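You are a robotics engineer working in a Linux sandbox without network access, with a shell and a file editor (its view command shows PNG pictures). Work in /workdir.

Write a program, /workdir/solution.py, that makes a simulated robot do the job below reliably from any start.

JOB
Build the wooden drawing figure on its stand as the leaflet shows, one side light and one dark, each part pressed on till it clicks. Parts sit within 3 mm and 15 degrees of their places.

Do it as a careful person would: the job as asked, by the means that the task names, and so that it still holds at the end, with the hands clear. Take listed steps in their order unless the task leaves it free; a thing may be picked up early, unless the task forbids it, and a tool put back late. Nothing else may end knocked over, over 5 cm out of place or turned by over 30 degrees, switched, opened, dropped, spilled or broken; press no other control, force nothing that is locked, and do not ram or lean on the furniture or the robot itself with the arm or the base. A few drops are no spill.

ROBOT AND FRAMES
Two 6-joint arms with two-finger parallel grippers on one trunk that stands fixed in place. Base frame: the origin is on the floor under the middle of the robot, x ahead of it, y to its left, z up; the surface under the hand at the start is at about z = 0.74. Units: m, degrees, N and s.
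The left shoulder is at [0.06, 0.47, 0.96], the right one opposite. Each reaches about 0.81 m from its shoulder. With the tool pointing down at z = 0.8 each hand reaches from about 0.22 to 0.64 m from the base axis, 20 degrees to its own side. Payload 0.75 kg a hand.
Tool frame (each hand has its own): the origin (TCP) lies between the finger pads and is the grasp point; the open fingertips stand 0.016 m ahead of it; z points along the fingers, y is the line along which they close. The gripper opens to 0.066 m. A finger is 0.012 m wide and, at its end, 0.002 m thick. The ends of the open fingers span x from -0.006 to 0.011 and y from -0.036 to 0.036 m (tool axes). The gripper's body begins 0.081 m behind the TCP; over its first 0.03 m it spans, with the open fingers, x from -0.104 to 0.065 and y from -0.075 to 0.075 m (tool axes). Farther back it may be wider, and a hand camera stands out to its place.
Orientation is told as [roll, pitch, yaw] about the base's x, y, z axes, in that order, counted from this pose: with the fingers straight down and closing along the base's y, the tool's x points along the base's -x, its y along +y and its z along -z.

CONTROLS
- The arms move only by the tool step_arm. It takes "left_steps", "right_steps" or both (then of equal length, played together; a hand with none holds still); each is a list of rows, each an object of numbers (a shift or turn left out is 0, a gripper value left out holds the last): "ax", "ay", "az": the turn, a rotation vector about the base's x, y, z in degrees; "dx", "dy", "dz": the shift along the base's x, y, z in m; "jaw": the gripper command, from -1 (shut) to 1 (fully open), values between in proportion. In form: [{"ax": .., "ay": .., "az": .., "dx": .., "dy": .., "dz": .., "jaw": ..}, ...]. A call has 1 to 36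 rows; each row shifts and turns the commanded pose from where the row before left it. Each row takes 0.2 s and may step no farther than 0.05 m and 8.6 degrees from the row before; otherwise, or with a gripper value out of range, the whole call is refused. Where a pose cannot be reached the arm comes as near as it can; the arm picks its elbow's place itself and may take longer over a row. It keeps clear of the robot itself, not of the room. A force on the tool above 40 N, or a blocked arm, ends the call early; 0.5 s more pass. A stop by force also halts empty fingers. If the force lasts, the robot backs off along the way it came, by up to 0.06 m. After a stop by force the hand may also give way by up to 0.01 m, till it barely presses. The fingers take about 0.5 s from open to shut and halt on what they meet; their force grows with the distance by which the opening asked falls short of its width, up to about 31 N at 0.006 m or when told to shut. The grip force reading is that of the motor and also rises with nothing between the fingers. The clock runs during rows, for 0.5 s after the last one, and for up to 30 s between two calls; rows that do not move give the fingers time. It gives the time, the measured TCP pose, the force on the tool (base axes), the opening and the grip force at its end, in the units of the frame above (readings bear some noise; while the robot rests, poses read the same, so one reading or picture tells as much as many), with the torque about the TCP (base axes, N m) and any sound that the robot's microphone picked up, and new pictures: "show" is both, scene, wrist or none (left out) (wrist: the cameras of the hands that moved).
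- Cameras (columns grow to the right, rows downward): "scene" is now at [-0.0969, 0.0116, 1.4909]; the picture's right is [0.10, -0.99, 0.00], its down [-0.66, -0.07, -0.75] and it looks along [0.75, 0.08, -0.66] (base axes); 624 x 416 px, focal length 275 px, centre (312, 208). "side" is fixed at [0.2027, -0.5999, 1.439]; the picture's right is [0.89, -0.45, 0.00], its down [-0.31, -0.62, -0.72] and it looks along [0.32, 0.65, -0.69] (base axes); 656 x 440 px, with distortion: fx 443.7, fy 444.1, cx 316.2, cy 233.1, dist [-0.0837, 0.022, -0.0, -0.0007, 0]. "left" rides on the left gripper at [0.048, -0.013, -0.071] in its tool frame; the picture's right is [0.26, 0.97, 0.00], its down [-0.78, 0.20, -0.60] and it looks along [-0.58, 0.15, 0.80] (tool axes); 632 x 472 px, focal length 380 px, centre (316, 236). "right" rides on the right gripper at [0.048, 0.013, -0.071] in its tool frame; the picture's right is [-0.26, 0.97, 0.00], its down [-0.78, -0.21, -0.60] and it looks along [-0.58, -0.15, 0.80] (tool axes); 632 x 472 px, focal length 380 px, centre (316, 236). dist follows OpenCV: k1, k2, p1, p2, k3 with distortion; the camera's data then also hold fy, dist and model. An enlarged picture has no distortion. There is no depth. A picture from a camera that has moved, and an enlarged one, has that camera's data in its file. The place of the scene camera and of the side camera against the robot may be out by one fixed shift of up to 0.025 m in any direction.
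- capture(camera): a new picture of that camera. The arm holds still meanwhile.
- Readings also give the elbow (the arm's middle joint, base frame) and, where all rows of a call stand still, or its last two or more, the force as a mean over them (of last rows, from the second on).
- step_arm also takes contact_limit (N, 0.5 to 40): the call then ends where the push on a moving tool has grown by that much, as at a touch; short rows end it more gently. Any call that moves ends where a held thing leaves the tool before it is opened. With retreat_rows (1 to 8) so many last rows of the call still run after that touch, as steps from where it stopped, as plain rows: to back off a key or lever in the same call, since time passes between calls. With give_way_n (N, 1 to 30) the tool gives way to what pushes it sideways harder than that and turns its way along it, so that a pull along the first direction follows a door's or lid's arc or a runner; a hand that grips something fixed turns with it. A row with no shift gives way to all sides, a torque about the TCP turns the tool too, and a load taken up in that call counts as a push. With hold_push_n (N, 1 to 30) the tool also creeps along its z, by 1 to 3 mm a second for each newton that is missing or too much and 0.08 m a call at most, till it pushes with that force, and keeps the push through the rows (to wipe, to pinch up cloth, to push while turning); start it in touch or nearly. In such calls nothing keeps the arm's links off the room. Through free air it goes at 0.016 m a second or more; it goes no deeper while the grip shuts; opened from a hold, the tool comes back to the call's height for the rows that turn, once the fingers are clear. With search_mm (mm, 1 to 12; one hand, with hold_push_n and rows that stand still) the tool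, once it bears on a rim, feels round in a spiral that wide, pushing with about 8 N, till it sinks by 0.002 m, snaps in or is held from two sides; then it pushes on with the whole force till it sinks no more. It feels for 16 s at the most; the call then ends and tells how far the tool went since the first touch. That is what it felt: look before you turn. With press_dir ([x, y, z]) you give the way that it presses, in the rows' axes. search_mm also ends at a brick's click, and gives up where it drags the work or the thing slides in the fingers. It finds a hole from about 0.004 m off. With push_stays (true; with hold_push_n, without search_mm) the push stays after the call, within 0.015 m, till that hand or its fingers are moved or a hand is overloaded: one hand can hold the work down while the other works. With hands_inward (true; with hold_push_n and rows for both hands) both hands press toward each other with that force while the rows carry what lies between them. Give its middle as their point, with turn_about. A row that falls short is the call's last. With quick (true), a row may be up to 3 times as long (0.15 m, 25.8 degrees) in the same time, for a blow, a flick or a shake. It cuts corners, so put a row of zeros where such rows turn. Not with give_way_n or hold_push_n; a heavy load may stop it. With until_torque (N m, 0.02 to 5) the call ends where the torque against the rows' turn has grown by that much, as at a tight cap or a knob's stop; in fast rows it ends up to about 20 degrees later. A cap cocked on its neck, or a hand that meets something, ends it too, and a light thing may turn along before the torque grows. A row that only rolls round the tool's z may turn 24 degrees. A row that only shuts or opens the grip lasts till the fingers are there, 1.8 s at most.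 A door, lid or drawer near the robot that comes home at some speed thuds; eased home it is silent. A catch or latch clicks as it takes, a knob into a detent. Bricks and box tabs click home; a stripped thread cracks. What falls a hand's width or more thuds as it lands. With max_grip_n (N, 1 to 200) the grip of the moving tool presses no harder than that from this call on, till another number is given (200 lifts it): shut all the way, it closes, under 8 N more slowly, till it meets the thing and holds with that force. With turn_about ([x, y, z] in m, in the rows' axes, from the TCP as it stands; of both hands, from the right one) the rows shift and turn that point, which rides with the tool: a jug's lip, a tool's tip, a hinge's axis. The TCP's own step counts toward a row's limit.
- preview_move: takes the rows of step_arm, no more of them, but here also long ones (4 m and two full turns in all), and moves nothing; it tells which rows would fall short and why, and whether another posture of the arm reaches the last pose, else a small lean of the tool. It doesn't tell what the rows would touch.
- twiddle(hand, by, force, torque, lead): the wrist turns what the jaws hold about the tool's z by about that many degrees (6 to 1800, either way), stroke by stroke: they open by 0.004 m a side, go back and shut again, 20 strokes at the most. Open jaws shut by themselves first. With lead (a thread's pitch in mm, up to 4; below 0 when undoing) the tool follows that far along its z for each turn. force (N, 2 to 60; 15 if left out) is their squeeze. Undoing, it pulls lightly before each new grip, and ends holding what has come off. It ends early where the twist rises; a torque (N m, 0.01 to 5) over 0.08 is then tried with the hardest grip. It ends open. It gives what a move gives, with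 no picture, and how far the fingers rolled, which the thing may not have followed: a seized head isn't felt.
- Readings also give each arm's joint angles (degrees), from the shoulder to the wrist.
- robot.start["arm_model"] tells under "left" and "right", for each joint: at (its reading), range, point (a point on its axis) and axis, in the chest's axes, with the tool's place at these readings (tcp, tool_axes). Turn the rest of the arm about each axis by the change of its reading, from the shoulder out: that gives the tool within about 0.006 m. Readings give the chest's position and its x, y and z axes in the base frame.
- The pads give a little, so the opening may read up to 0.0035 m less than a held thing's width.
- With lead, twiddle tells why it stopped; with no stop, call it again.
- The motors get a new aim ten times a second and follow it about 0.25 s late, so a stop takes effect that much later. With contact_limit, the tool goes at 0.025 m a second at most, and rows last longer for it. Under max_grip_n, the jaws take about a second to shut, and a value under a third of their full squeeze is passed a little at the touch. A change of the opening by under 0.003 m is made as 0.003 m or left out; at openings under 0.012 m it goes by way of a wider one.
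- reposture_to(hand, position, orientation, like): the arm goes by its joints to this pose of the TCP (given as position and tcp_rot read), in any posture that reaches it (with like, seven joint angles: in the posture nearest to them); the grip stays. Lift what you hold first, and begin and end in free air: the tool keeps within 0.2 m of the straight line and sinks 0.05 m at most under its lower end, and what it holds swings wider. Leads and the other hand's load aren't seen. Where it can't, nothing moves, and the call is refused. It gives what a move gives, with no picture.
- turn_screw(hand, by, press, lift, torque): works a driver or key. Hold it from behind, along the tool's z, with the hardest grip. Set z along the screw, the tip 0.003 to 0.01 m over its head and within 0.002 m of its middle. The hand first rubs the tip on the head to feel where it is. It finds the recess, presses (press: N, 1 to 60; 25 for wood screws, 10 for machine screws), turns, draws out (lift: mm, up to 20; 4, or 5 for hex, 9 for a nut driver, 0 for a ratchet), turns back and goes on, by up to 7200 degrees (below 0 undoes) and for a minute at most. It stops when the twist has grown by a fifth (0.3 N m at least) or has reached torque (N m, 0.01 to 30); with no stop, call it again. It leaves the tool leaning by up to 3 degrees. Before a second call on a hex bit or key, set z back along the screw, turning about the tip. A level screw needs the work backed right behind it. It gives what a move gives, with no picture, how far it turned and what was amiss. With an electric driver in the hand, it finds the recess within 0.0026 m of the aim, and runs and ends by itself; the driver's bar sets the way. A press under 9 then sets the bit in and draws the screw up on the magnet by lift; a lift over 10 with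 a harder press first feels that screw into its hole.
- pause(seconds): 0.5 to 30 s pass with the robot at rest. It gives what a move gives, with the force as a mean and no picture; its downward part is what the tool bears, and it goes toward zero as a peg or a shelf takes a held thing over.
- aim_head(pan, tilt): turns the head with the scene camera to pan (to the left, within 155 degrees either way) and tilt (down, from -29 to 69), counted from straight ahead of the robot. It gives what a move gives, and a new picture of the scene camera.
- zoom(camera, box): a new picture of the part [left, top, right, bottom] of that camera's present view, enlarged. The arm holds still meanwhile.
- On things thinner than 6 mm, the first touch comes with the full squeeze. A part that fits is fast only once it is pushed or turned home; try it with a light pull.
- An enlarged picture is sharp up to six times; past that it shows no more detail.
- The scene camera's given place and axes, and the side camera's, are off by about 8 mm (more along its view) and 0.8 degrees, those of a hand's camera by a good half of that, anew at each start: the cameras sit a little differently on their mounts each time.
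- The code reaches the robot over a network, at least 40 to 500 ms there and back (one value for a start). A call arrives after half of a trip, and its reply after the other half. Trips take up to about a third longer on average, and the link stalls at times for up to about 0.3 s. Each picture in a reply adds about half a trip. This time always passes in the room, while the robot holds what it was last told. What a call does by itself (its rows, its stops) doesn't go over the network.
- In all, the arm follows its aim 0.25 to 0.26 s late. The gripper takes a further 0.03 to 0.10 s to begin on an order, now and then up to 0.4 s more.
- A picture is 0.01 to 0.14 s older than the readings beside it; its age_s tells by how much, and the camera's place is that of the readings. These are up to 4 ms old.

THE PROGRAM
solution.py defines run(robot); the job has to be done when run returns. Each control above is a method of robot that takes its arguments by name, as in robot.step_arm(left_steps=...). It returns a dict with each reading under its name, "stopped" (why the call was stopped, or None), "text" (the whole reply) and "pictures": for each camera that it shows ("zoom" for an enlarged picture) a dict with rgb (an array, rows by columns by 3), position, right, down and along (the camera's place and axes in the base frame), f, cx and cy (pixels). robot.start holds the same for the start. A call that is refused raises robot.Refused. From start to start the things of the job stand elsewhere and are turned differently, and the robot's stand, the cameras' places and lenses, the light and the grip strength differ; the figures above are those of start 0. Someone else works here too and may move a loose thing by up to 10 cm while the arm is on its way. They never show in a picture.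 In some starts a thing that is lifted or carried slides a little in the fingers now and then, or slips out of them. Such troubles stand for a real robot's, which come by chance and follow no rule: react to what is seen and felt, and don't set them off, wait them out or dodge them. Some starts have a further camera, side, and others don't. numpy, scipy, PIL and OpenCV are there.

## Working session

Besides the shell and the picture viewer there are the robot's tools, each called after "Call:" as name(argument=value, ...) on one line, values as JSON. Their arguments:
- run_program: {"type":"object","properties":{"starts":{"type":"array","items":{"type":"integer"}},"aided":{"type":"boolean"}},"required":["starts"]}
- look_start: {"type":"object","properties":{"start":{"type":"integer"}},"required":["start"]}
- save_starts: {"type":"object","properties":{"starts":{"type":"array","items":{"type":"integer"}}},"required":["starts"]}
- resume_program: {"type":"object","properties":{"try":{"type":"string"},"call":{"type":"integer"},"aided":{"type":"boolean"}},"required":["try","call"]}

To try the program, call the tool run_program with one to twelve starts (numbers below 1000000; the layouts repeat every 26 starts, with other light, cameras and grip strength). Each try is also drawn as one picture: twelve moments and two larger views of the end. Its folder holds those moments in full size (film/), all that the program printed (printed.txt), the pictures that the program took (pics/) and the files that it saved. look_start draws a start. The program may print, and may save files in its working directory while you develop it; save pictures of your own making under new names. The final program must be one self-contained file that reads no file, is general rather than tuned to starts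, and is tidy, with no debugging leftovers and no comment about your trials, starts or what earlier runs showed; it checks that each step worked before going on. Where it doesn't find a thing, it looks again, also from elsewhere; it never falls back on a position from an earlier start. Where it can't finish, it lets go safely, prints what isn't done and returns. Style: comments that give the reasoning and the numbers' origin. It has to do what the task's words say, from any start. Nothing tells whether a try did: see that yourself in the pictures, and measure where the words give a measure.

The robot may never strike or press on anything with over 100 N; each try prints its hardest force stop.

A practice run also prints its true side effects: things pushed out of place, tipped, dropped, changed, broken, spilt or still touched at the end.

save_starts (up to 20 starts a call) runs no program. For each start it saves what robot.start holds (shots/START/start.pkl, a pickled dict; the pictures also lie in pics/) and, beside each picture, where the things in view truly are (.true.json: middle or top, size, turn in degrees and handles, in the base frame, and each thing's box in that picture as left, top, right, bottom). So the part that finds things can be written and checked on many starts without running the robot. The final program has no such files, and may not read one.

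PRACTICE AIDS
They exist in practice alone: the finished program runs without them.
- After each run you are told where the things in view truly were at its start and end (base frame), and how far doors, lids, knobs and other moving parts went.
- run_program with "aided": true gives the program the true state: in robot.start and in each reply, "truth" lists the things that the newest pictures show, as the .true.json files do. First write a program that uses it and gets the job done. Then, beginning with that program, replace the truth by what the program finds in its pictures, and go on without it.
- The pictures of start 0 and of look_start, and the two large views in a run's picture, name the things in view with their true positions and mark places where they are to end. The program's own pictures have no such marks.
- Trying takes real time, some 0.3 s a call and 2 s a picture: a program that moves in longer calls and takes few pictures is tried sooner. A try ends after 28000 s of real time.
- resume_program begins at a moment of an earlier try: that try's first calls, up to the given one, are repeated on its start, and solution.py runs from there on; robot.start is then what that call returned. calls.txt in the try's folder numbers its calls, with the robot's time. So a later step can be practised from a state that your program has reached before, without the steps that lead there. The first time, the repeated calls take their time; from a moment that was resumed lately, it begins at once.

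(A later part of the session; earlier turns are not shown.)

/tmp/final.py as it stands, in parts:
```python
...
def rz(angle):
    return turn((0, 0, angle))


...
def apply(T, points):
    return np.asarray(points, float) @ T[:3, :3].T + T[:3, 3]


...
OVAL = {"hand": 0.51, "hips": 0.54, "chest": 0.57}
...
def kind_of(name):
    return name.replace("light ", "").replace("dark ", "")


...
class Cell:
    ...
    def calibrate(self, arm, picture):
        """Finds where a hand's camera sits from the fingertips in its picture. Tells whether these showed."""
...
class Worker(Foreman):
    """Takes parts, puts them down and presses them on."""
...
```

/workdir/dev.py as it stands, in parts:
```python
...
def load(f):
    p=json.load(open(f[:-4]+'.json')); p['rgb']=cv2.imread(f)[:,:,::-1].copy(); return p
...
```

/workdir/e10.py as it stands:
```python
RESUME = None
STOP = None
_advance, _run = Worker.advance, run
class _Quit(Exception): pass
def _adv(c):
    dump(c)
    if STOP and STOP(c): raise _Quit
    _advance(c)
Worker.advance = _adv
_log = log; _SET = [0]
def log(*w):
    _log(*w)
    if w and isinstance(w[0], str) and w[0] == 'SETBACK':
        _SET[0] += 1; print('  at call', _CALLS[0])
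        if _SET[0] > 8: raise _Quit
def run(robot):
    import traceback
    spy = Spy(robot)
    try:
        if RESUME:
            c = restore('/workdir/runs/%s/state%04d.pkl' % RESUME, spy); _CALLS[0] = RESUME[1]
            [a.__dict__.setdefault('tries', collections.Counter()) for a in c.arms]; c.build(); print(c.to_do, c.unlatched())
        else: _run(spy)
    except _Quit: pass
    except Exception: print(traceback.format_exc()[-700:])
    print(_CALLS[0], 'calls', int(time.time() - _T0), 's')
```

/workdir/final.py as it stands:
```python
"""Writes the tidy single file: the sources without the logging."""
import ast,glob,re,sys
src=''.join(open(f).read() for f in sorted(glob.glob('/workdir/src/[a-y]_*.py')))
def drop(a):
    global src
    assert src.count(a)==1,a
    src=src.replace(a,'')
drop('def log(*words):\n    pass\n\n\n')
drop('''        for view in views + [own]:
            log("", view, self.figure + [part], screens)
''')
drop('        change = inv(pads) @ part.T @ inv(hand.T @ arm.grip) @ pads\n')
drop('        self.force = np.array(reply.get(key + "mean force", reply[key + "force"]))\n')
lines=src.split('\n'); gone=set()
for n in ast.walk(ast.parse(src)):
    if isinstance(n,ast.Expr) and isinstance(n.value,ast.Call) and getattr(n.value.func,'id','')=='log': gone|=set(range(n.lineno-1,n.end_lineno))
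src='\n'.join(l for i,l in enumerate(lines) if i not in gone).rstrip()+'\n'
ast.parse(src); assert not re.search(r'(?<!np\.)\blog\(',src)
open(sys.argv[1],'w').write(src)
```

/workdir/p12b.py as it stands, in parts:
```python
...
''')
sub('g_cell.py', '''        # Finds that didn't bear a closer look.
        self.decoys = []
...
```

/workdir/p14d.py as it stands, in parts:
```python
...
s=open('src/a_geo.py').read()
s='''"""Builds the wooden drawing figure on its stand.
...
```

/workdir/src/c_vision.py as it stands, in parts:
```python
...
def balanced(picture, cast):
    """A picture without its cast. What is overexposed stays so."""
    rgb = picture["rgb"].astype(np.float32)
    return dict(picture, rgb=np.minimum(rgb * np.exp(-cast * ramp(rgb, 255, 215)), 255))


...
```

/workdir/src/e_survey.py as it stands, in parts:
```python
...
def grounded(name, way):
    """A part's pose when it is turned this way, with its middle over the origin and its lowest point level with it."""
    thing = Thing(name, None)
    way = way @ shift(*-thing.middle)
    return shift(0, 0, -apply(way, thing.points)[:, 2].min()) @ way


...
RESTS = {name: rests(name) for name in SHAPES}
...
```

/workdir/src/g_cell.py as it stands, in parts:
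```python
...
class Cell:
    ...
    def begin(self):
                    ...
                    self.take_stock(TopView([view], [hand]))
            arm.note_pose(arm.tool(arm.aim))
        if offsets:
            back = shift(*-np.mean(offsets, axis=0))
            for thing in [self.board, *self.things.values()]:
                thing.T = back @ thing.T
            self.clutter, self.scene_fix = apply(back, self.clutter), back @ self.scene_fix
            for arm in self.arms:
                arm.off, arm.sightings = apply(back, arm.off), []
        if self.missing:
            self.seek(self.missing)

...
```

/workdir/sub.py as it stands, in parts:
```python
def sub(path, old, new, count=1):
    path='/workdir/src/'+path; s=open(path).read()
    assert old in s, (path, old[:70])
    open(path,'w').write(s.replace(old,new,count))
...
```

```bash
cd /workdir; cat src/h_job.py; diff -u src_ctx15/f_plan.py src/f_plan.py; diff -u src_ctx15/d_arm.py src/d_arm.py; diff -u src_ctx15/c_vision.py src/c_vision.py;  diff -u src_ctx15/e_survey.py src/e_survey.py
```

```text
# ---------------------------------------------------------------------------
# What to carry where
# ---------------------------------------------------------------------------

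# The stand's turn: toes toward the robot, the light side at the left arm.
FACING = rz(-np.pi / 2)
# Stands for a close look instead of a carry: from afar, a part that no hand can take may only seem to lie so.
LOOK = "look"


class Foreman(Cell):
    """Chooses the next carry."""

    chosen_site = None

    @property
    def site(self):
        """The stand's pose under the figure."""
        return self.things["stand"].T if self.built else self.chosen_site

    def choose_site(self):
        """Where the stand is to be: on a flat floor, between the arms, with few parts to clear away."""
        stand = self.things["stand"]
        spots = np.array([(x, y, 0) for x in np.arange(0.36, 0.53, 0.01) for y in np.arange(-0.1, 0.11, 0.01)] + [stand.T[:3, 3]])
        spots[:, 2] = self.board.floor(spots)
        pins = KDTree(apply(self.board.T, [(u * MM, v * MM, 0) for u, v in BOARD_PINS])).query(spots)[0]
        inside = self.board.inside(spots)
        costs = ((spots[:, 0] - 0.43) / 0.04) ** 2 + (spots[:, 1] / 0.04) ** 2
        for thing in self.loose:
            costs += CARRY * self.blocks(thing, spots)
        fair = np.where((pins > 0.065) & ((inside > 0.05) | (inside < -0.068)), costs, np.inf)[:-1]
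        askew = gap(stand.T, FACING)[1]
        if askew < 15 * DEG and stand.T[2, 2] > np.cos(3 * DEG) and not -0.056 < inside[-1] < 0.04 and costs[-1] < fair.min() + CARRY:
            return stand.T
        return shift(*spots[fair.argmin()]) @ FACING

    def distance(self, thing, spots):
        return KDTree(apply(thing.T, skin(thing.name, 8 * MM))[:, :2]).query(spots[..., :2])[0]

    def blocks(self, thing, spots):
        """Whether a part lies where the stand's base would be, with 8 mm to spare."""
        return (self.distance(thing, spots) < 0.063) & (thing.name != "stand")

    def planner(self, name, ahead=False, rough=0):
        """The planner for a part. Ahead: with the figure as it will be at that part's turn."""
        thing, coming = self.things[name], self.to_do[:self.to_do.index(name)]
        now = later = self.obstacles(thing)
        if coming:
            things = [other for other in now.things if other.name not in coming]
            later = Obstacles(self.board, things + [Thing(n, self.site @ seat_of(n)) for n in coming], self.clutter)
        return Planner(self.arms, thing, (self.site @ seat_of(name))[None], later if ahead else now, self.spent, later, rough)

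    def detour(self, name, keep_off=(), rough=0):
        """The best step that puts a thing down somewhere better. The oftener it was moved, the wider the search.

        Where good grips don't serve, rough ones are added (1), and then far ones (2).
        """
        plan, kind = self.planner(name, rough=rough), kind_of(name)
        yaws = [rz(yaw * DEG) for yaw in range(0, 360, 30)]
        if name == "stand":
            # Each carry is to leave less of a turn for the next.
            options = [(self.site @ yaw, gap(yaw, np.eye(4))[1] / (20 * DEG)) for yaw in yaws]
        else:
            spots = plan.obstacles.free_spots(plan.thing, [self.site[:3, 3], *keep_off], 3 + 2 * min(self.moved[name], 2))
            # Slim parts would topple if they were stood up. A part that leans may be set down leaning, and left to tip back.
            ways = [(way, 0) for way in RESTS[name][:-1]] + [(RESTS[name][-1], 2 * (kind == "chest"))] * (kind in ("foot", "hips", "chest"))
            if np.linalg.norm(lean(plan.thing)) > 12 * DEG:
                ways.append((grounded(name, pose(plan.starts[0, :3, :3])), 5))
            options = [(shift(*spot) @ yaw @ way, cost + more) for spot, cost in spots for way, more in ways for yaw in yaws]
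        step = plan.by_way_of(*map(np.array, zip(*options)), 2 + self.moved[name]) if options else None
        far = min(np.linalg.norm(plan.thing.centre - arm.shoulder) for arm in self.arms) > 0.68
        if (step is None or step.cost > 22) and rough <= far and name != "stand":
            return self.detour(name, keep_off, rough + 1)
        return step

    def next_step(self, name):
        """The next carry toward getting a thing to its place: which thing, and how."""
        if name == "stand":
            for thing in self.loose:
                if self.blocks(thing, self.site[:3, 3]) and (step := self.or_shove(thing.name, self.detour(thing.name))):
                    return thing.name, step
        step = self.planner(name).direct()
        if step and step.cost < CARRY + 2:
            return name, step
        options = [(step.cost, name, step)] if step else []
        if step := self.detour(name):
            options.append((step.cost + CARRY * max(1, self.moved[name]), name, step))
        other, step = self.easiest(name, options, 25)
        if step is None:
            self.forget(name)
            raise Setback(f"no hand can take the {name}")
        return other, step

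    def easiest(self, name, options, limit):
        """The cheapest of a part's options (cost, part, step). Above a limit, clearing its way is an option, too."""
        if not options and name not in self.eyed:
            return name, LOOK
        if (least := min([option[0] for option in options], default=np.inf)) > limit:
            options = options + self.clearings(name, least)
        _, other, step = min(options, key=lambda option: option[0], default=(np.inf, name, None))
        return other, self.or_shove(other, step)

    def or_shove(self, name, step):
        """A carry as it is; but if there is none, or a poor one after a vain try, the shove that helps most, if any does."""
        if name == "stand" or step and (step.cost < 35 or not self.spent[name]):
            return step
        thing, tried = self.things[name], self.spent.pop(name, [])

        def trouble(T):
            thing.T, before = T, thing.T
            carry, far = self.detour(name), min(np.linalg.norm(thing.centre - arm.shoulder) for arm in self.arms)
            thing.T = before
            return min(carry.cost if carry else np.inf, 2 * HOPELESS) + 100 * far

        now, options = trouble(thing.T), shoves(self.arms, thing, self.obstacles(), self.obstacles(thing))
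        gains = [now - trouble(shove.outcome) - shove.cost for shove in options]
        log("shoves", now, [(s.arm.name, round(s.cost), (s.way / MM).round().tolist(), round(rotvec(s.outcome @ inv(thing.T))[2] / DEG), round(g)) for s, g in zip(options, gains)])
        self.spent[name] = tried
        return options[np.argmax(gains)] if max(gains, default=0) > 0 else step

    def clearings(self, name, least):
        """Carries that take another part out of this one's way, with the cost of the whole, where that may be under the least so far."""
        thing, options = self.things[name], []
        goal = apply(self.site @ seat_of(name), thing.middle)
        near = {other.name: min(np.linalg.norm(other.centre - at) for at in (thing.centre, goal))
                for other in self.loose if other is not thing}
        for other in sorted((other for other in near if near[other] < 0.16), key=near.get)[:5]:
            kept = self.things.pop(other)
            step = self.planner(name).direct()
            rest = step.cost if step else CARRY + step.cost if (step := self.detour(name)) else np.inf
            self.things[other] = kept
            if rest < least - CARRY and (step := self.detour(other, [thing.centre])):
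                options.append((rest + CARRY * (1 + self.moved[other]) + min(step.cost, 10), other, step))
                if rest < 25:
                    break
        return options

    def hemmed_in(self):
        """A loose part that the growing figure would put out of the hands' reach, and a carry that takes it away."""
        for thing in self.loose:
            behind = thing.centre[0] > self.site[0, 3] + 0.1 and abs(thing.centre[1]) < 0.2
            if (behind or self.distance(thing, self.site[:3, 3]) < 0.17) and thing.name not in (*+self.moved, *self.in_reach, "stand"):
                step = self.planner(thing.name, ahead=True).direct()
                if step and step.cost < 2 * CARRY:
                    self.in_reach.add(thing.name)
                    continue
                step = self.detour(thing.name)
                other, step = self.easiest(thing.name, [(step.cost + CARRY, thing.name, step)] if step else [], 41)
                if step:
                    return other, step
        return None, None
--- src_ctx15/f_plan.py	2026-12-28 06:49:24.971018605 +0000
+++ src/f_plan.py	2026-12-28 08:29:58.377452713 +0000
@@ -68,13 +68,15 @@
     return [(side * y - np.interp(along, z, inner)).max(initial=-STROKE) for side in (1, -1)]
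 
 
-def grip_on(name, at, lean, flip, overlap):
-    """The tool's pose on a part, the part's width there and the overlap, or None if the hand doesn't fit.
-
-    In the frame at, the fingers close along x and come from +y, leaning toward +z. Flip turns the hand over.
-    """
+def tool_at(lean, flip, overlap):
+    """The tool's pose where the fingers close along x and come from +y, leaning toward +z. Flip turns the hand over."""
     along = -np.array([0, np.cos(lean * DEG), np.sin(lean * DEG)])
-    T = at @ frame(along, np.cross((-1 if flip else 1, 0, 0), along)) @ shift(-PADS * MM, 0, overlap - FINGER[0][0] * MM)
+    return frame(along, np.cross((-1 if flip else 1, 0, 0), along)) @ shift(-PADS * MM, 0, overlap - FINGER[0][0] * MM)
+
+
+def grip_on(name, at, lean, flip, overlap):
+    """The tool's pose at a frame on a part, the part's width there and the overlap, or None if the hand doesn't fit."""
+    T = at @ tool_at(lean, flip, overlap)
     local = apply(inv(T), skin(name, 2 * MM))
     left, right = flanks(local)
     if left + right < STROKE - 3 * MM and min(piece.outside(local[::5]).min() for piece in HAND_BODY) > 10 * MM:
@@ -128,6 +130,57 @@
     return out
 
 
+def squeezed(thing, T):
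+    """Follows a lying part while a squeeze turns it and drives it along the floor, for as long as the slope is over 11 degrees.
+
+    Gives the tool's pose on it at the end, and its width there.
+    """
+    up, pads = thing.T[2, :3], (T @ PINCH)[:3, 3]
+    points = skin(thing.name, 1.2 * MM)
+    points = points[np.linalg.norm(np.cross(points - pads, T[:3, 1]), axis=1) < 0.035]
+    width = sum(flanks(apply(inv(T), points)))
+    for _ in range(14):
+        options = [(shift(*way * np.cross(up, T[:3, 1])) @ T, way) for way in (2 * MM, -2 * MM)]
+        options += [(turn(yaw * up, (T @ PINCH)[:3, 3]) @ T, yaw * width * 0.7) for yaw in (5 * DEG, -5 * DEG)]
+        widths = np.array([sum(flanks(apply(inv(moved), points))) for moved, _ in options])
+        slopes = (width - widths) / np.abs([2 * way for _, way in options])
+        if slopes.max() < np.tan(11 * DEG) or width < EMPTY:
+            return T, width
+        left, right = flanks(apply(inv(options[slopes.argmax()][0]), points))
+        T, width = options[slopes.argmax()][0] @ shift(0, (left - right) / 2, 0), left + right
+    return T, 0
+
+
+def far_grips(arms, thing):
+    """Grips anywhere on a part at the limit of the arms' reach, however askew, if they end in a hold when squeezed.
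+
+    Those cost least that also hold when the fingers come 3 mm or 5 degrees off.
+    """
+    points = apply(thing.T, skin(thing.name, 4 * MM))
+    points = points[np.unique(np.round(points[:, :2] / (5 * MM)), axis=0, return_index=True)[1]]
+    points[:, 2] = thing.centre[2]
+    spots = np.array([shift(*point) @ rz(yaw * DEG) @ rx(np.pi / 2) for point in points for yaw in range(0, 360, 6)])
+    ways, found = ((34, False), (40, False), (46, True), (51, True), (56, True)), []
+    T = spots[:, None] @ np.array([tool_at(*way, 8 * MM) for way in ways])
+    costs = np.min([strain(arm, T) + 10 * stretch(arm, T) for arm in arms], axis=0)
+    for j, k in RANDOM.permutation(np.argwhere(np.isfinite(costs) & (lowest(T, BODY_POINTS) > FLOOR + 6 * MM)))[:800]:
+        grip = grip_on(thing.name, inv(thing.T) @ spots[j], *ways[k], 8 * MM)
+        if grip and grip[1] < STROKE - 8 * MM:
+            end, width = squeezed(thing, grip[0])
+            slid, turned = gap(grip[0] @ PINCH, end @ PINCH)
+            lever = np.linalg.norm((end @ PINCH)[:3, 3] - thing.middle)
+            if width > 6 * MM:
+                cost = np.square([slant(thing.name, end, width) / (8 * DEG), turned / (15 * DEG), slid / (4 * MM), lever / 0.015]).sum()
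+                found.append((cost + costs[j, k] / 2, grip))
+    out, up = [], thing.T[2, :3]
+    for cost, grip in sorted(found, key=lambda entry: entry[0])[:100]:
+        pads, across = (grip[0] @ PINCH)[:3, 3], np.cross(up, grip[0][:3, 1])
+        errors = [error for s in (1, -1) for error in (shift(*s * 3 * MM * across), turn(s * 5 * DEG * up, pads))]
+        cost += 4 * sum(squeezed(thing, error @ grip[0])[1] < 6 * MM for error in errors)
+        out += [(*grip, np.inf, 0, 8 + cost, False)] * int(cost < 30)
+    return out
+
+
 def twist_on(thing, share, yaw):
     """The turn (base axes) of one of the twists."""
     leaning = lean(thing)
@@ -446,7 +499,9 @@
         self.name, self.turns = thing.name, symmetries(thing.name)
         # Of the poses that look alike, the one with y uppermost comes first, as it does among the rests.
         starts = max(thing.T @ self.turns, key=lambda T: T[2, 1]) @ self.turns
-        self.grips = Grips(*map(np.array, zip(*grips_on(self.name), *(rough_grips(Thing(self.name, starts[0])) if rough else []))))
+        lying = Thing(self.name, starts[0])
+        others = (rough_grips(lying) if rough else []) + (far_grips(arms, lying) if rough > 1 else [])
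+        self.grips = Grips(*map(np.array, zip(*grips_on(self.name), *others)))
         twists = [twist for twist in TWISTS if twist[0] == 0 or twist[1] or kind_of(self.name) not in ROUND]
         self.twists, self.starts = np.repeat(twists, len(starts), 0), np.tile(starts, (len(twists), 1, 1))
         turns = np.repeat([twist_on(thing, *twist) for twist in twists], len(starts), 0)
--- src_ctx15/d_arm.py	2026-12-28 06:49:24.970856917 +0000
+++ src/d_arm.py	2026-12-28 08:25:29.057214297 +0000
@@ -25,6 +25,7 @@
 
     def __init__(self, robot):
         self.robot, self.start, self.snaps = robot, robot.start, 0
+        self.casts = {name: cast_of(picture["rgb"]) for name, picture in robot.start["pictures"].items()}
 
     def __call__(self, control, **arguments):
         try:
@@ -35,6 +36,11 @@
         self.snaps += heard.count("snap") - heard.count("pop")
         return reply
 
+    def picture(self, camera, box=None):
+        """A new picture; with a box, that part of it enlarged."""
+        reply = self("capture", camera=camera) if box is None else self("zoom", camera=camera, box=[float(edge) for edge in box])
+        return balanced(reply["pictures"][camera if box is None else "zoom"], self.casts[camera])
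+
 
 def axis_turns(axis, angles):
     """Rotation matrices about the y (1) or z (2) axis."""
--- src_ctx15/c_vision.py	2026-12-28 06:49:24.971668587 +0000
+++ src/c_vision.py	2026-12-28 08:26:48.556905909 +0000
@@ -2,6 +2,10 @@
 # Pictures and outline fitting
 # ---------------------------------------------------------------------------
 
+# Red, green and blue against green (log) in white light.
+TABLE_TINT, BOARD_TINT = (-0.12, 0, -0.15), (-0.02, 0, 0.07)
+
+
 def ramp(value, low, high):
     return np.clip((value - low) / (high - low), 0, 1)
 
@@ -18,6 +22,23 @@
     return ramp(r - b, 0.22, 0.42) * ramp(r - g, 0.02, 0.12) * ramp(g - b, 0.68, 0.55) * ramp(g - b, -0.04, 0.05)
 
 
+def cast_of(rgb):
+    """A camera's colour cast (log, against green), from a picture with both table and board in it; 0 if it is slight."""
+    rgb = cv2.blur(rgb.astype(np.float32), (5, 5)).reshape(-1, 3)
+    rgb = rgb[(rgb[:, 1] > 55) & (rgb.max(1) < 245)]
+    tints, casts = np.log((rgb + 8) / (rgb[:, 1:2] + 8)), np.linspace(-0.6, 0.6, 121)
+    counts = [np.histogram2d(*(tints - tint)[:, ::2].T, len(casts), [(-0.605, 0.605)] * 2)[0] for tint in (TABLE_TINT, BOARD_TINT)]
+    fits = np.prod([cv2.GaussianBlur(count, (0, 0), 2) for count in counts], axis=0)
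+    red, blue = casts[list(np.unravel_index(fits.argmax(), fits.shape))]
+    return np.array([red, 0, blue]) * (fits.max() > 1 and abs(red - blue) + abs(red + blue) / 2 > 0.14)
+
+
+def balanced(picture, cast):
+    """A picture without its cast. What is overexposed stays so."""
+    rgb = picture["rgb"].astype(np.float32)
+    return dict(picture, rgb=np.minimum(rgb * np.exp(-cast * ramp(rgb, 255, 215)), 255))
+
+
 class View:
     """A picture with its camera. T is the camera's pose (x right, y down, z along)."""
 
--- src_ctx15/e_survey.py	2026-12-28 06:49:24.971446548 +0000
+++ src/e_survey.py	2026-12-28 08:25:29.056400618 +0000
@@ -150,12 +150,9 @@
 
 
 def neutral(rgb):
-    """The colour that grey would have among these pixels, at the brightness of table and board.
-
-    Against green, the table's red and blue are -0.12 and -0.15 (log), the board's -0.02 and 0.07.
-    """
+    """The colour that grey would have among these pixels, at the brightness of table and board."""
     tints = np.log((rgb + 8) / (rgb[:, 1:2] + 8))
-    cast = tints - np.where(tints[:, 2:] > -0.04, (-0.02, 0, 0.07), (-0.12, 0, -0.15))
+    cast = tints - np.where(tints[:, 2:] > -0.04, BOARD_TINT, TABLE_TINT)
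     plain = np.abs(cast).max(1) < 0.11
     if plain.sum() < 500:
         return np.median(rgb[:, 1])
```

```bash
cd /workdir; cat src/d_arm.py; ls runs/046 runs/045 runs/044 | head -40
```

```text
# ---------------------------------------------------------------------------
# The arms
# ---------------------------------------------------------------------------

# Link lengths, from robot.start["arm_model"]: elbow offset, upper arm, forearm, wrist to TCP.
ELBOW, UPPER, FORE, HAND = 0.0595, 0.3, 0.3, 0.1998
# The joints' limits, and the ranges used in plans. In these the wrist always bends the same way and
# the elbow never straightens, so that no path crosses a singular posture.
LIMITS = np.radians([[-175, 175], [-104, 70], [2, 178], [-175, 175], [-105, 126], [-175, 175]])
RANGES = np.radians([[-168, 168], [-95, 69], [27, 173], [-168, 168], [19, 120], [-168, 168]])
# The elbow is never sent straighter than this; here a millimetre of reach already takes 2 degrees of it.
STRAIGHT = 22 * DEG
# The joints' stiffness (N m a radian), from how far they yield to a known load.
STIFFNESS = np.array([230, 185, 230, 60, 75, 40])
# The widest opening, and the one under which the fingers are empty (the 5 mm rod reads as little as 2 mm).
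STROKE, EMPTY = 0.066, 1 * MM


class Setback(Exception):
    """A step didn't work; the message says what was seen or felt."""


class Link:
    """Calls the robot's controls, and counts how many more joints are heard to snap home than to pop loose."""

    def __init__(self, robot):
        self.robot, self.start, self.snaps = robot, robot.start, 0
        self.casts = {name: cast_of(picture["rgb"]) for name, picture in robot.start["pictures"].items()}

    def __call__(self, control, **arguments):
        try:
            reply = getattr(self.robot, control)(**arguments)
        except self.robot.Refused as refusal:
            raise Setback(f"{control} was refused ({refusal})") from refusal
        heard = str(reply.get("heard"))
        self.snaps += heard.count("snap") - heard.count("pop")
        return reply

    def picture(self, camera, box=None):
        """A new picture; with a box, that part of it enlarged."""
        reply = self("capture", camera=camera) if box is None else self("zoom", camera=camera, box=[float(edge) for edge in box])
        return balanced(reply["pictures"][camera if box is None else "zoom"], self.casts[camera])


def axis_turns(axis, angles):
    """Rotation matrices about the y (1) or z (2) axis."""
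    i, j = (axis + 1) % 3, (axis + 2) % 3
    out = np.zeros(np.shape(angles) + (3, 3))
    out[..., axis, axis] = 1
    out[..., i, i] = out[..., j, j] = np.cos(angles)
    out[..., j, i] = np.sin(angles)
    out[..., i, j] = -np.sin(angles)
    return out


class Arm:
    """One arm. Its commanded pose is tracked as joint angles (aim), beside the read ones (q)."""

    def __init__(self, link, name):
        self.link, self.name = link, name
        self.side = 1 if name == "left" else -1
        self.shoulder = np.add(link.start["chest position"], link.start["arm_model"][name]["point"][1])
        self.note(link.start)
        # Where the last move was to take the joints, and what has been learnt of their sag.
        self.aim, self.goal, self.trim = self.q, self.q, np.zeros(6)
        # The camera's pose on the tool as it is given, and as it is measured.
        self.lens = View(link.start["pictures"][name])
        self.mount = self.camera = inv(self.T) @ self.lens.T
        # What the pictures add to the read pose: a shift (base axes) and a turn (tool axes).
        self.off, self.askew = np.zeros(3), np.eye(4)
        self.sightings = []
        # Whether a stop has left the command unknown; and the poses beyond which the robot wouldn't go.
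        self.adrift, self.barred = False, []
        # The thing held, its pose in the tool's frame, its weight, and the tool's pose where it was taken.
        self.load, self.grip, self.weight, self.source = None, None, 0.0, None
        # By name, how often this arm has tried to press a part on.
        self.tries = collections.Counter()

    def note(self, reply):
        """Takes over this arm's readings."""
        key = self.name + "_"
        rot = Rotation.from_euler("xyz", reply[key + "tcp_rot"], degrees=True).as_matrix() * [-1, 1, -1]
        self.note_pose(pose(rot, reply[key + "position"]))
        self.opening = reply[key + "finger_gap"]
        self.force = np.array(reply.get(key + "mean force", reply[key + "force"]))
        return reply

    def note_pose(self, T):
        self.T, self.q = T, self.joints(T, anyhow=True)

    def where(self):
        """Where the tool is believed to be."""
        return shift(*self.off) @ self.T @ self.askew

    def reading(self, T):
        """What the tool's pose reads when it is at T."""
        return shift(*-self.off) @ T @ inv(self.askew)

    def seen_at(self, T):
        self.off = T[:3, 3] - self.T[:3, 3]
        self.askew = turn(rotvec(inv(self.T) @ T))
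        self.sightings.append(np.r_[self.q, self.off, rotvec(self.askew)])

    def recall(self, q):
        """Expects the tool to be off as it was seen to be in like postures."""
        if self.sightings:
            seen = np.array(self.sightings)
            weights = (np.linalg.norm((seen[:, :6] - q) * (1, 1, 1, 1, 1, 0.3), axis=1) + 0.2) ** -6
            mean = np.average(seen[:, 6:], axis=0, weights=weights)
            self.off, self.askew = mean[:3], turn(mean[3:])

    def links(self, q):
        """The elbows, wrists and tool poses at these joint angles."""
        q = np.moveaxis(np.asarray(q), -1, 0)
        rot = axis_turns(2, -self.side * q[0]) @ axis_turns(1, q[1])
        elbow = self.shoulder + rot @ [ELBOW, 0, UPPER]
        rot = rot @ axis_turns(1, q[2])
        wrist = elbow + rot[..., 2] * FORE
        rot = rot @ axis_turns(2, -self.side * q[3]) @ axis_turns(1, q[4]) @ axis_turns(2, -self.side * q[5])
        T = np.zeros(q.shape[1:] + (4, 4))
        T[..., :3, :3], T[..., :3, 3], T[..., 3, 3] = rot, wrist + rot[..., 2] * HAND, 1
        return elbow, wrist, T

    def tool(self, q):
        return self.links(q)[2]

    def cloud(self):
        """Points on hand, load and forearm."""
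        pieces = [*HAND_BODY, *fingers(round(self.opening, 2))]
        corners = [piece.points for piece in pieces] + ([apply(self.grip, self.load.points[::20])] if self.load else [])
        local = np.vstack([(points[:, None] * share + points * (1 - share)).reshape(-1, 3) for points in corners for share in (0.25, 0.5)])
        elbow, wrist, _ = self.links(self.q)
        around = np.vstack([np.eye(3), -np.eye(3)]) * 0.04
        local = local[np.unique(np.round(local / 0.012), axis=0, return_index=True)[1]]
        return np.vstack([apply(self.where(), local), (np.linspace(elbow, wrist, 12)[:, None] + around).reshape(-1, 3)])

    def joints(self, T, anyhow=False):
        """The joint angles for tool poses; NaN where they are out of range."""
        x, y, z = np.moveaxis(T[..., :3, 3] - HAND * T[..., :3, 2] - self.shoulder, -1, 0)
        upper, kink = np.hypot(ELBOW, UPPER), np.arctan2(ELBOW, UPPER)
        bend = np.arccos(np.clip((x * x + y * y + z * z - upper ** 2 - FORE ** 2) / (2 * upper * FORE), -1, np.cos(STRAIGHT - kink)))
        heading = np.arctan2(y, x)
        lift = np.arctan2(np.hypot(x, y), z) - np.arctan2(FORE * np.sin(bend), upper + FORE * np.cos(bend)) - kink
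        rest = axis_turns(1, -lift - bend - kink) @ axis_turns(2, -heading) @ T[..., :3, :3]
        q = np.stack([-self.side * heading, lift, bend + kink,
                      -self.side * np.arctan2(rest[..., 1, 2], rest[..., 0, 2]),
                      np.arccos(np.clip(rest[..., 2, 2], -1, 1)),
                      -self.side * np.arctan2(rest[..., 2, 1], -rest[..., 2, 0])], -1)
        inside = ((q >= RANGES[:, 0]) & (q <= RANGES[:, 1])).all(-1, keepdims=True)
        return q if anyhow else np.where(inside, q, np.nan)

    def slopes(self, q, at=(0, 0, 0)):
        """How a point on the tool shifts for each radian of each joint (a column each)."""
        return ((self.tool(q + np.eye(6) * 1e-5) - self.tool(q))[:, :3] @ np.r_[at, 1]).T / 1e-5

    def lag(self, q, way):
        """How far the command has to lead each joint that comes to rest at q, going this way (-1, 0, 1).

        Gravity sags shoulder and elbow, and friction grows with the same load (both measured by
        stepping the joints to and fro).
        """
        elbow, wrist, T = self.links(q)
        out = unit((wrist - self.shoulder) * [1, 1, 0])
        reach = (0.7 * wrist + 0.3 * T[:3, 3] - self.shoulder) @ out
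        fore = (0.7 * wrist + 0.3 * T[:3, 3] - elbow) @ out
        levers = self.slopes(q)[2]
        sag = np.array([0, -2.35 * reach, -1.9 * fore, 2.8 * levers[3], 2.3 * levers[4], 0])
        play = np.array([0.3, 0.1 + 1.35 * reach, 0.2 + 1.1 * fore, 0.16, 0.14, 0.28])
        return (sag + way * play) * DEG + self.trim + levers * self.weight / STIFFNESS

    def thrust(self, q, at):
        """How much further the command has to lead to push down with a newton, without twist, at a point (tool frame)."""
        return -self.slopes(q, at)[2] / STIFFNESS

    def rows(self, path, pace):
        """Rows that take the command along straight lines in joint space."""
        out = []
        for q0, q1 in zip([self.aim] + path, path):
            probe = self.tool(np.linspace(q0, q1, 9))
            far, turned = 8 * np.max([gap(A, B) for A, B in zip(probe, probe[1:])], axis=0)
            count = int(max(far / 0.04, max(turned, np.abs(q1 - q0).max()) / (7 * DEG)) / pace) + 1
            poses = self.tool(np.linspace(q0, q1, count + 1))
            for A, B in zip(poses, poses[1:]):
                step = np.r_[B[:3, 3] - A[:3, 3], rotvec(B @ inv(A)) / DEG]
                out.append(dict(zip(("dx", "dy", "dz", "ax", "ay", "az"), step.tolist())))
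        return out

    def step(self, rows, **options):
        reply = self.note(self.link("step_arm", **{self.name + "_steps": rows}, **options))
        # A row that falls short ends the call, too. Either leaves the command where the arm got to.
        if reply["stopped"] or "out of reach" in reply["text"]:
            self.aim, self.adrift = self.q, True
            self.barred += [self.T] * ("would meet" in reply["text"])
            raise Setback(f"the {self.name} arm was stopped ({reply['stopped'] or 'out of reach'})")

    def drive(self, path, pace=1.0):
        """Takes the command through these joint angles."""
        path = list(np.clip(path, LIMITS[:, 0] + 0.3 * DEG, LIMITS[:, 1] - 0.3 * DEG))
        rows = self.rows(path, pace)
        for first in range(0, len(rows), 36):
            self.step(rows[first:first + 36])
        self.aim = path[-1]

    def anchor(self, q):
        """Sets the command to q outright. Needed after calls that move it by themselves; in free air only."""
        T = self.tool(q)
        rot = Rotation.from_matrix(T[:3, :3] * [-1, 1, -1]).as_euler("xyz", degrees=True)
        self.note(self.link("reposture_to", hand=self.name, position=T[:3, 3].tolist(), orientation=rot.tolist(),
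                            like=np.insert(q / DEG, 2, 0).tolist()))
        self.aim, self.adrift = q, False

    def slide(self, goals, pace, turning=1):
        """Goes through joint angles that lie close together.

        A joint that turns back first has to take up its friction. That is done on the spot, or else
        the joints would set off one after the other and swing the tool some millimetres aside. A joint
        that is to stay is aimed at the middle of its friction, where it sticks.
        """
        path, q = [], self.q
        for self.goal in goals:
            way = np.sign(self.goal - q) * (np.abs(self.goal - q) > 0.02 * DEG) * turning
            lead = self.lag(self.goal, way)
            path += [q + lead, self.goal + lead]
            q = self.goal
        self.drive(path, pace)
        # Each call scatters by 0.1 to 0.3 degrees a joint, so little of one miss is taken for a steady one.
        # A miss of over 4 mm comes from a touch.
        if gap(self.T, self.tool(q))[0] < 4 * MM:
            self.trim = np.clip(self.trim + 0.15 * np.abs(way) * np.clip(q - self.q, -0.4 * DEG, 0.4 * DEG), -0.5 * DEG, 0.5 * DEG)

    def reach(self, *poses, pace=0.4):
        """Takes the tool through poses that lie close together. It ends within a millimetre or two."""
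        self.slide([self.joints(self.reading(T), anyhow=True) for T in poses], pace)

    def nudge(self, at, goal, above, slop):
        """Moves a point on the tool so that the shoulder's lift alone will take it down to a goal, from this far above.

        Only joints that are off by more than the slop (mm: across, along that way) turn; the fewer
        do, the less the tool scatters. Tells whether none had to.
        """
        slopes = self.slopes(self.q, at)[:, :3]
        miss = goal - apply(self.where(), at)
        change = np.linalg.solve(slopes, miss)
        change *= np.abs(change) * np.linalg.norm(np.cross(slopes.T, unit(slopes[:, 1])), axis=1) > slop[0] * MM
        change[2] = max(change[2], STRAIGHT - self.q[2])
        rise = (miss - slopes @ change)[2] + above
        if not change.any() and abs(rise) < slop[1] * MM:
            return True
        change[1] = rise / slopes[2, 1]
        self.slide([np.r_[self.q[:3] + change, self.goal[3:]]], 0.25, (1, 1, 1, 0, 0, 0))
        return False

    def settle(self, at, goal, above, slop):
        return any(self.nudge(at, goal, above, slop) for _ in range(7))

    def jaws(self, opening):
        self.step([{"jaw": float(np.clip(2 * opening / STROKE - 1, -1, 1))}])

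    def shut(self, force=200):
        """Closes the fingers with this force. Under 8 N they go slowly, so that a part settles between them."""
        self.step([{"jaw": -1}, {}] + [{}] * (force < 8), max_grip_n=force)ls: cannot access 'runs/046': No such file or directory
ls: cannot access 'runs/045': No such file or directory
ls: cannot access 'runs/044': No such file or directory
```

```bash
cd /workdir; export OMP_NUM_THREADS=1; python3 - <<'E'
from sub import *
sub('g_cell.py', "arm.off, arm.sightings = apply(back, arm.off), []", "arm.off, arm.sightings = apply(back, arm.off) * bool(arm.sightings), []")
E
grep -n "bool(arm.sightings)" src/g_cell.py
sed -i "s/\[a.__dict__.setdefault('tries', collections.Counter()) for a in c.arms\]; /c.__dict__.setdefault('eyed', set()); /" e10.py
cp -r src src_ctx16; python3 final.py solution.py; python3 lint.py solution.py; awk 'length>140{print FILENAME": "FNR": "length}' solution.py; wc solution.py; head -60 solution.py; grep -n -i "log(\|debug\|trial\|run 0\|start [0-9]" solution.py | head
```

```text
156:                arm.off, arm.sightings = apply(back, arm.off) * bool(arm.sightings), []
unused bearers_of other
unused fingers side
unused cast_of tints
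unused fit sign
unused guesses k
unused second_guess at
unused flanks inner
unused flanks x
unused flanks y
unused flanks along
unused squeezed up
unused far_grips pads
unused far_grips across
unused take_stock held
unused or_shove now
unused clearings goal
unused put_aside middle
never used run
unused global run
solution.py: 1152: 143
  2894  20252 153600 solution.py
"""Builds the wooden drawing figure on its stand.

The parts are found by fitting their outlines to enlarged pictures. The stand is set between the arms,
and the parts follow in the leaflet's order. A part that no hand can both take and press on is first put
down where one can. The arms are some millimetres and degrees off their readings, so every part is
measured against its pin, by the head's camera and by both hands' cameras, before it is lowered on and
pushed till it snaps. After a setback the hands are cleared, the table is surveyed anew, and the work goes on.
"""

import collections
import copy
import functools
import itertools

import cv2
import numpy as np
from scipy.sparse.csgraph import dijkstra
from scipy.spatial import ConvexHull, KDTree
from scipy.spatial.transform import Rotation

MM = 1e-3
DEG = np.pi / 180
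UP = np.array([0.0, 0.0, 1.0])
ORIGIN = np.zeros(3)
# Chance keeps a second try at something from being just like the first.
RANDOM = np.random.default_rng(0)


# ---------------------------------------------------------------------------
# Poses (4 x 4 matrices)
# ---------------------------------------------------------------------------

def unit(v):
    v = np.asarray(v, float)
    return v / (np.linalg.norm(v, axis=-1, keepdims=True) + 1e-12)


def pose(rot=None, at=(0, 0, 0)):
    out = np.eye(4)
    if rot is not None:
        out[:3, :3] = rot
    out[:3, 3] = at
    return out


def shift(x=0.0, y=0.0, z=0.0):
    return pose(None, (x, y, z))


def turn(vector, about=(0, 0, 0)):
    """The turn by a rotation vector about a point."""
    rot = cv2.Rodrigues(np.array(vector, float))[0]
    return pose(rot, about - rot @ np.asarray(about, float))


def rx(angle):
    return turn((angle, 0, 0))


def ry(angle):
294:    r, g, b = np.moveaxis(np.log(rgb + 8), -1, 0)
303:    tints, casts = np.log((rgb + 8) / (rgb[:, 1:2] + 8)), np.linspace(-0.6, 0.6, 121)
436:        inner, outer = np.log(rgb[:, at - inset] + 8), np.log(rgb[:, at + inset] + 8)
1005:    light, dark = np.log(sample(view.rgb, pixels.reshape(2, -1, 2))[..., 1] + 8)
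1015:    tints = np.log((rgb + 8) / (rgb[:, 1:2] + 8))
1072:        r, g, b = np.moveaxis(np.log(self.rgb + 0.05), -1, 0)
1087:        r, g, b = np.moveaxis(np.log(self.rgb + 0.05), -1, 0)
```

```bash
cd /workdir; export OMP_NUM_THREADS=1; sed -n 1145,1156p solution.py; grep -n "^\s*log(" src/[a-y]*.py | wc -l; cat final.py
```

```text
        thing.merit = thing.score + self.likeness(thing) - min(0.25 * np.linalg.norm(lean(thing)), 0.12)
        return thing.merit

    def second_guess(self, thing, board, known):
        """Tries a thing that fits poorly in all its rests and turns about its spot, then in poses near the best."""
        at = np.r_[thing.centre[:2], board.floor(thing.centre)]
        # Propped against something, an oval may stand on its edge.
        ways = RESTS[thing.name] + [grounded(thing.name, way @ rz(np.pi / 2)) for way in RESTS[thing.name][:-1] if kind_of(thing.name) in OVAL]
        poses = [T for way in ways for yaw in range(0, 360, 30) for T in board.tipped(Thing(thing.name, shift(*at) @ rz(yaw * DEG) @ way))]
        for _ in range(3):
            guesses = [Thing(thing.name, T) for T in poses]
            guesses.sort(key=lambda guess: -self.judge(guess, board, known, (4, 2.5, 2)))
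27
"""Writes the tidy single file: the sources without the logging."""
import ast,glob,re,sys
src=''.join(open(f).read() for f in sorted(glob.glob('/workdir/src/[a-y]_*.py')))
def drop(a):
    global src
    assert src.count(a)==1,a
    src=src.replace(a,'')
drop('def log(*words):\n    pass\n\n\n')
drop('''        for view in views + [own]:
            log("", view, self.figure + [part], screens)
''')
drop('        change = inv(pads) @ part.T @ inv(hand.T @ arm.grip) @ pads\n')
drop('        self.force = np.array(reply.get(key + "mean force", reply[key + "force"]))\n')
lines=src.split('\n'); gone=set()
for n in ast.walk(ast.parse(src)):
    if isinstance(n,ast.Expr) and isinstance(n.value,ast.Call) and getattr(n.value.func,'id','')=='log': gone|=set(range(n.lineno-1,n.end_lineno))
src='\n'.join(l for i,l in enumerate(lines) if i not in gone).rstrip()+'\n'
ast.parse(src); assert not re.search(r'(?<!np\.)\blog\(',src)
open(sys.argv[1],'w').write(src)
```

```bash
cd /workdir; export OMP_NUM_THREADS=1; python3 - <<'E'
from sub import *
sub('e_survey.py', """        ways = RESTS[thing.name] + [grounded(thing.name, way @ rz(np.pi / 2)) for way in RESTS[thing.name][:-1] if kind_of(thing.name) in OVAL]
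""", """        on_edge = [grounded(thing.name, way @ rz(np.pi / 2)) for way in RESTS[thing.name][:-1]]
        ways = RESTS[thing.name] + on_edge * (kind_of(thing.name) in OVAL)
""")
E
python3 final.py solution.py; awk 'length>140{print FILENAME": "FNR": "length}' solution.py; python3 - <<'E'
import time
t=time.process_time()
import solution as s, pickle, glob
print('import', time.process_time()-t)
for n in s.SHAPES:
    print(n, len([s.grounded(n, way @ s.rz(s.np.pi/2)) for way in s.RESTS[n][:-1]]), end='; ')
print()
for f in sorted(glob.glob('shots/*/start.pkl'))[:3]:
    st=pickle.load(open(f,'rb'))
    class R: start=st; Refused=KeyError
    w=s.Worker(R)
    for arm in w.arms: print(f, w.link.casts[arm.name], w.calibrate(arm, s.balanced(st['pictures'][arm.name], w.link.casts[arm.name])))
E
rm -rf src_ctx16; cp -r src src_ctx16; cp solution.py sol_049.py
```

```text
import 0.991137224
stand 0; light foot 2; dark foot 2; light shin 1; dark shin 1; light thigh 1; dark thigh 1; hips 1; chest 2; head 1; light upper arm 1; dark upper arm 1; light forearm 1; dark forearm 1; light hand 1; dark hand 1; 
shots/0/start.pkl [0. 0. 0.] True
shots/0/start.pkl [0. 0. 0.] True
shots/1/start.pkl [ 0.  0. -0.] True
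shots/1/start.pkl [-0.  0.  0.] True
shots/10/start.pkl [-0.  0.  0.] True
shots/10/start.pkl [-0.  0.  0.] True
```

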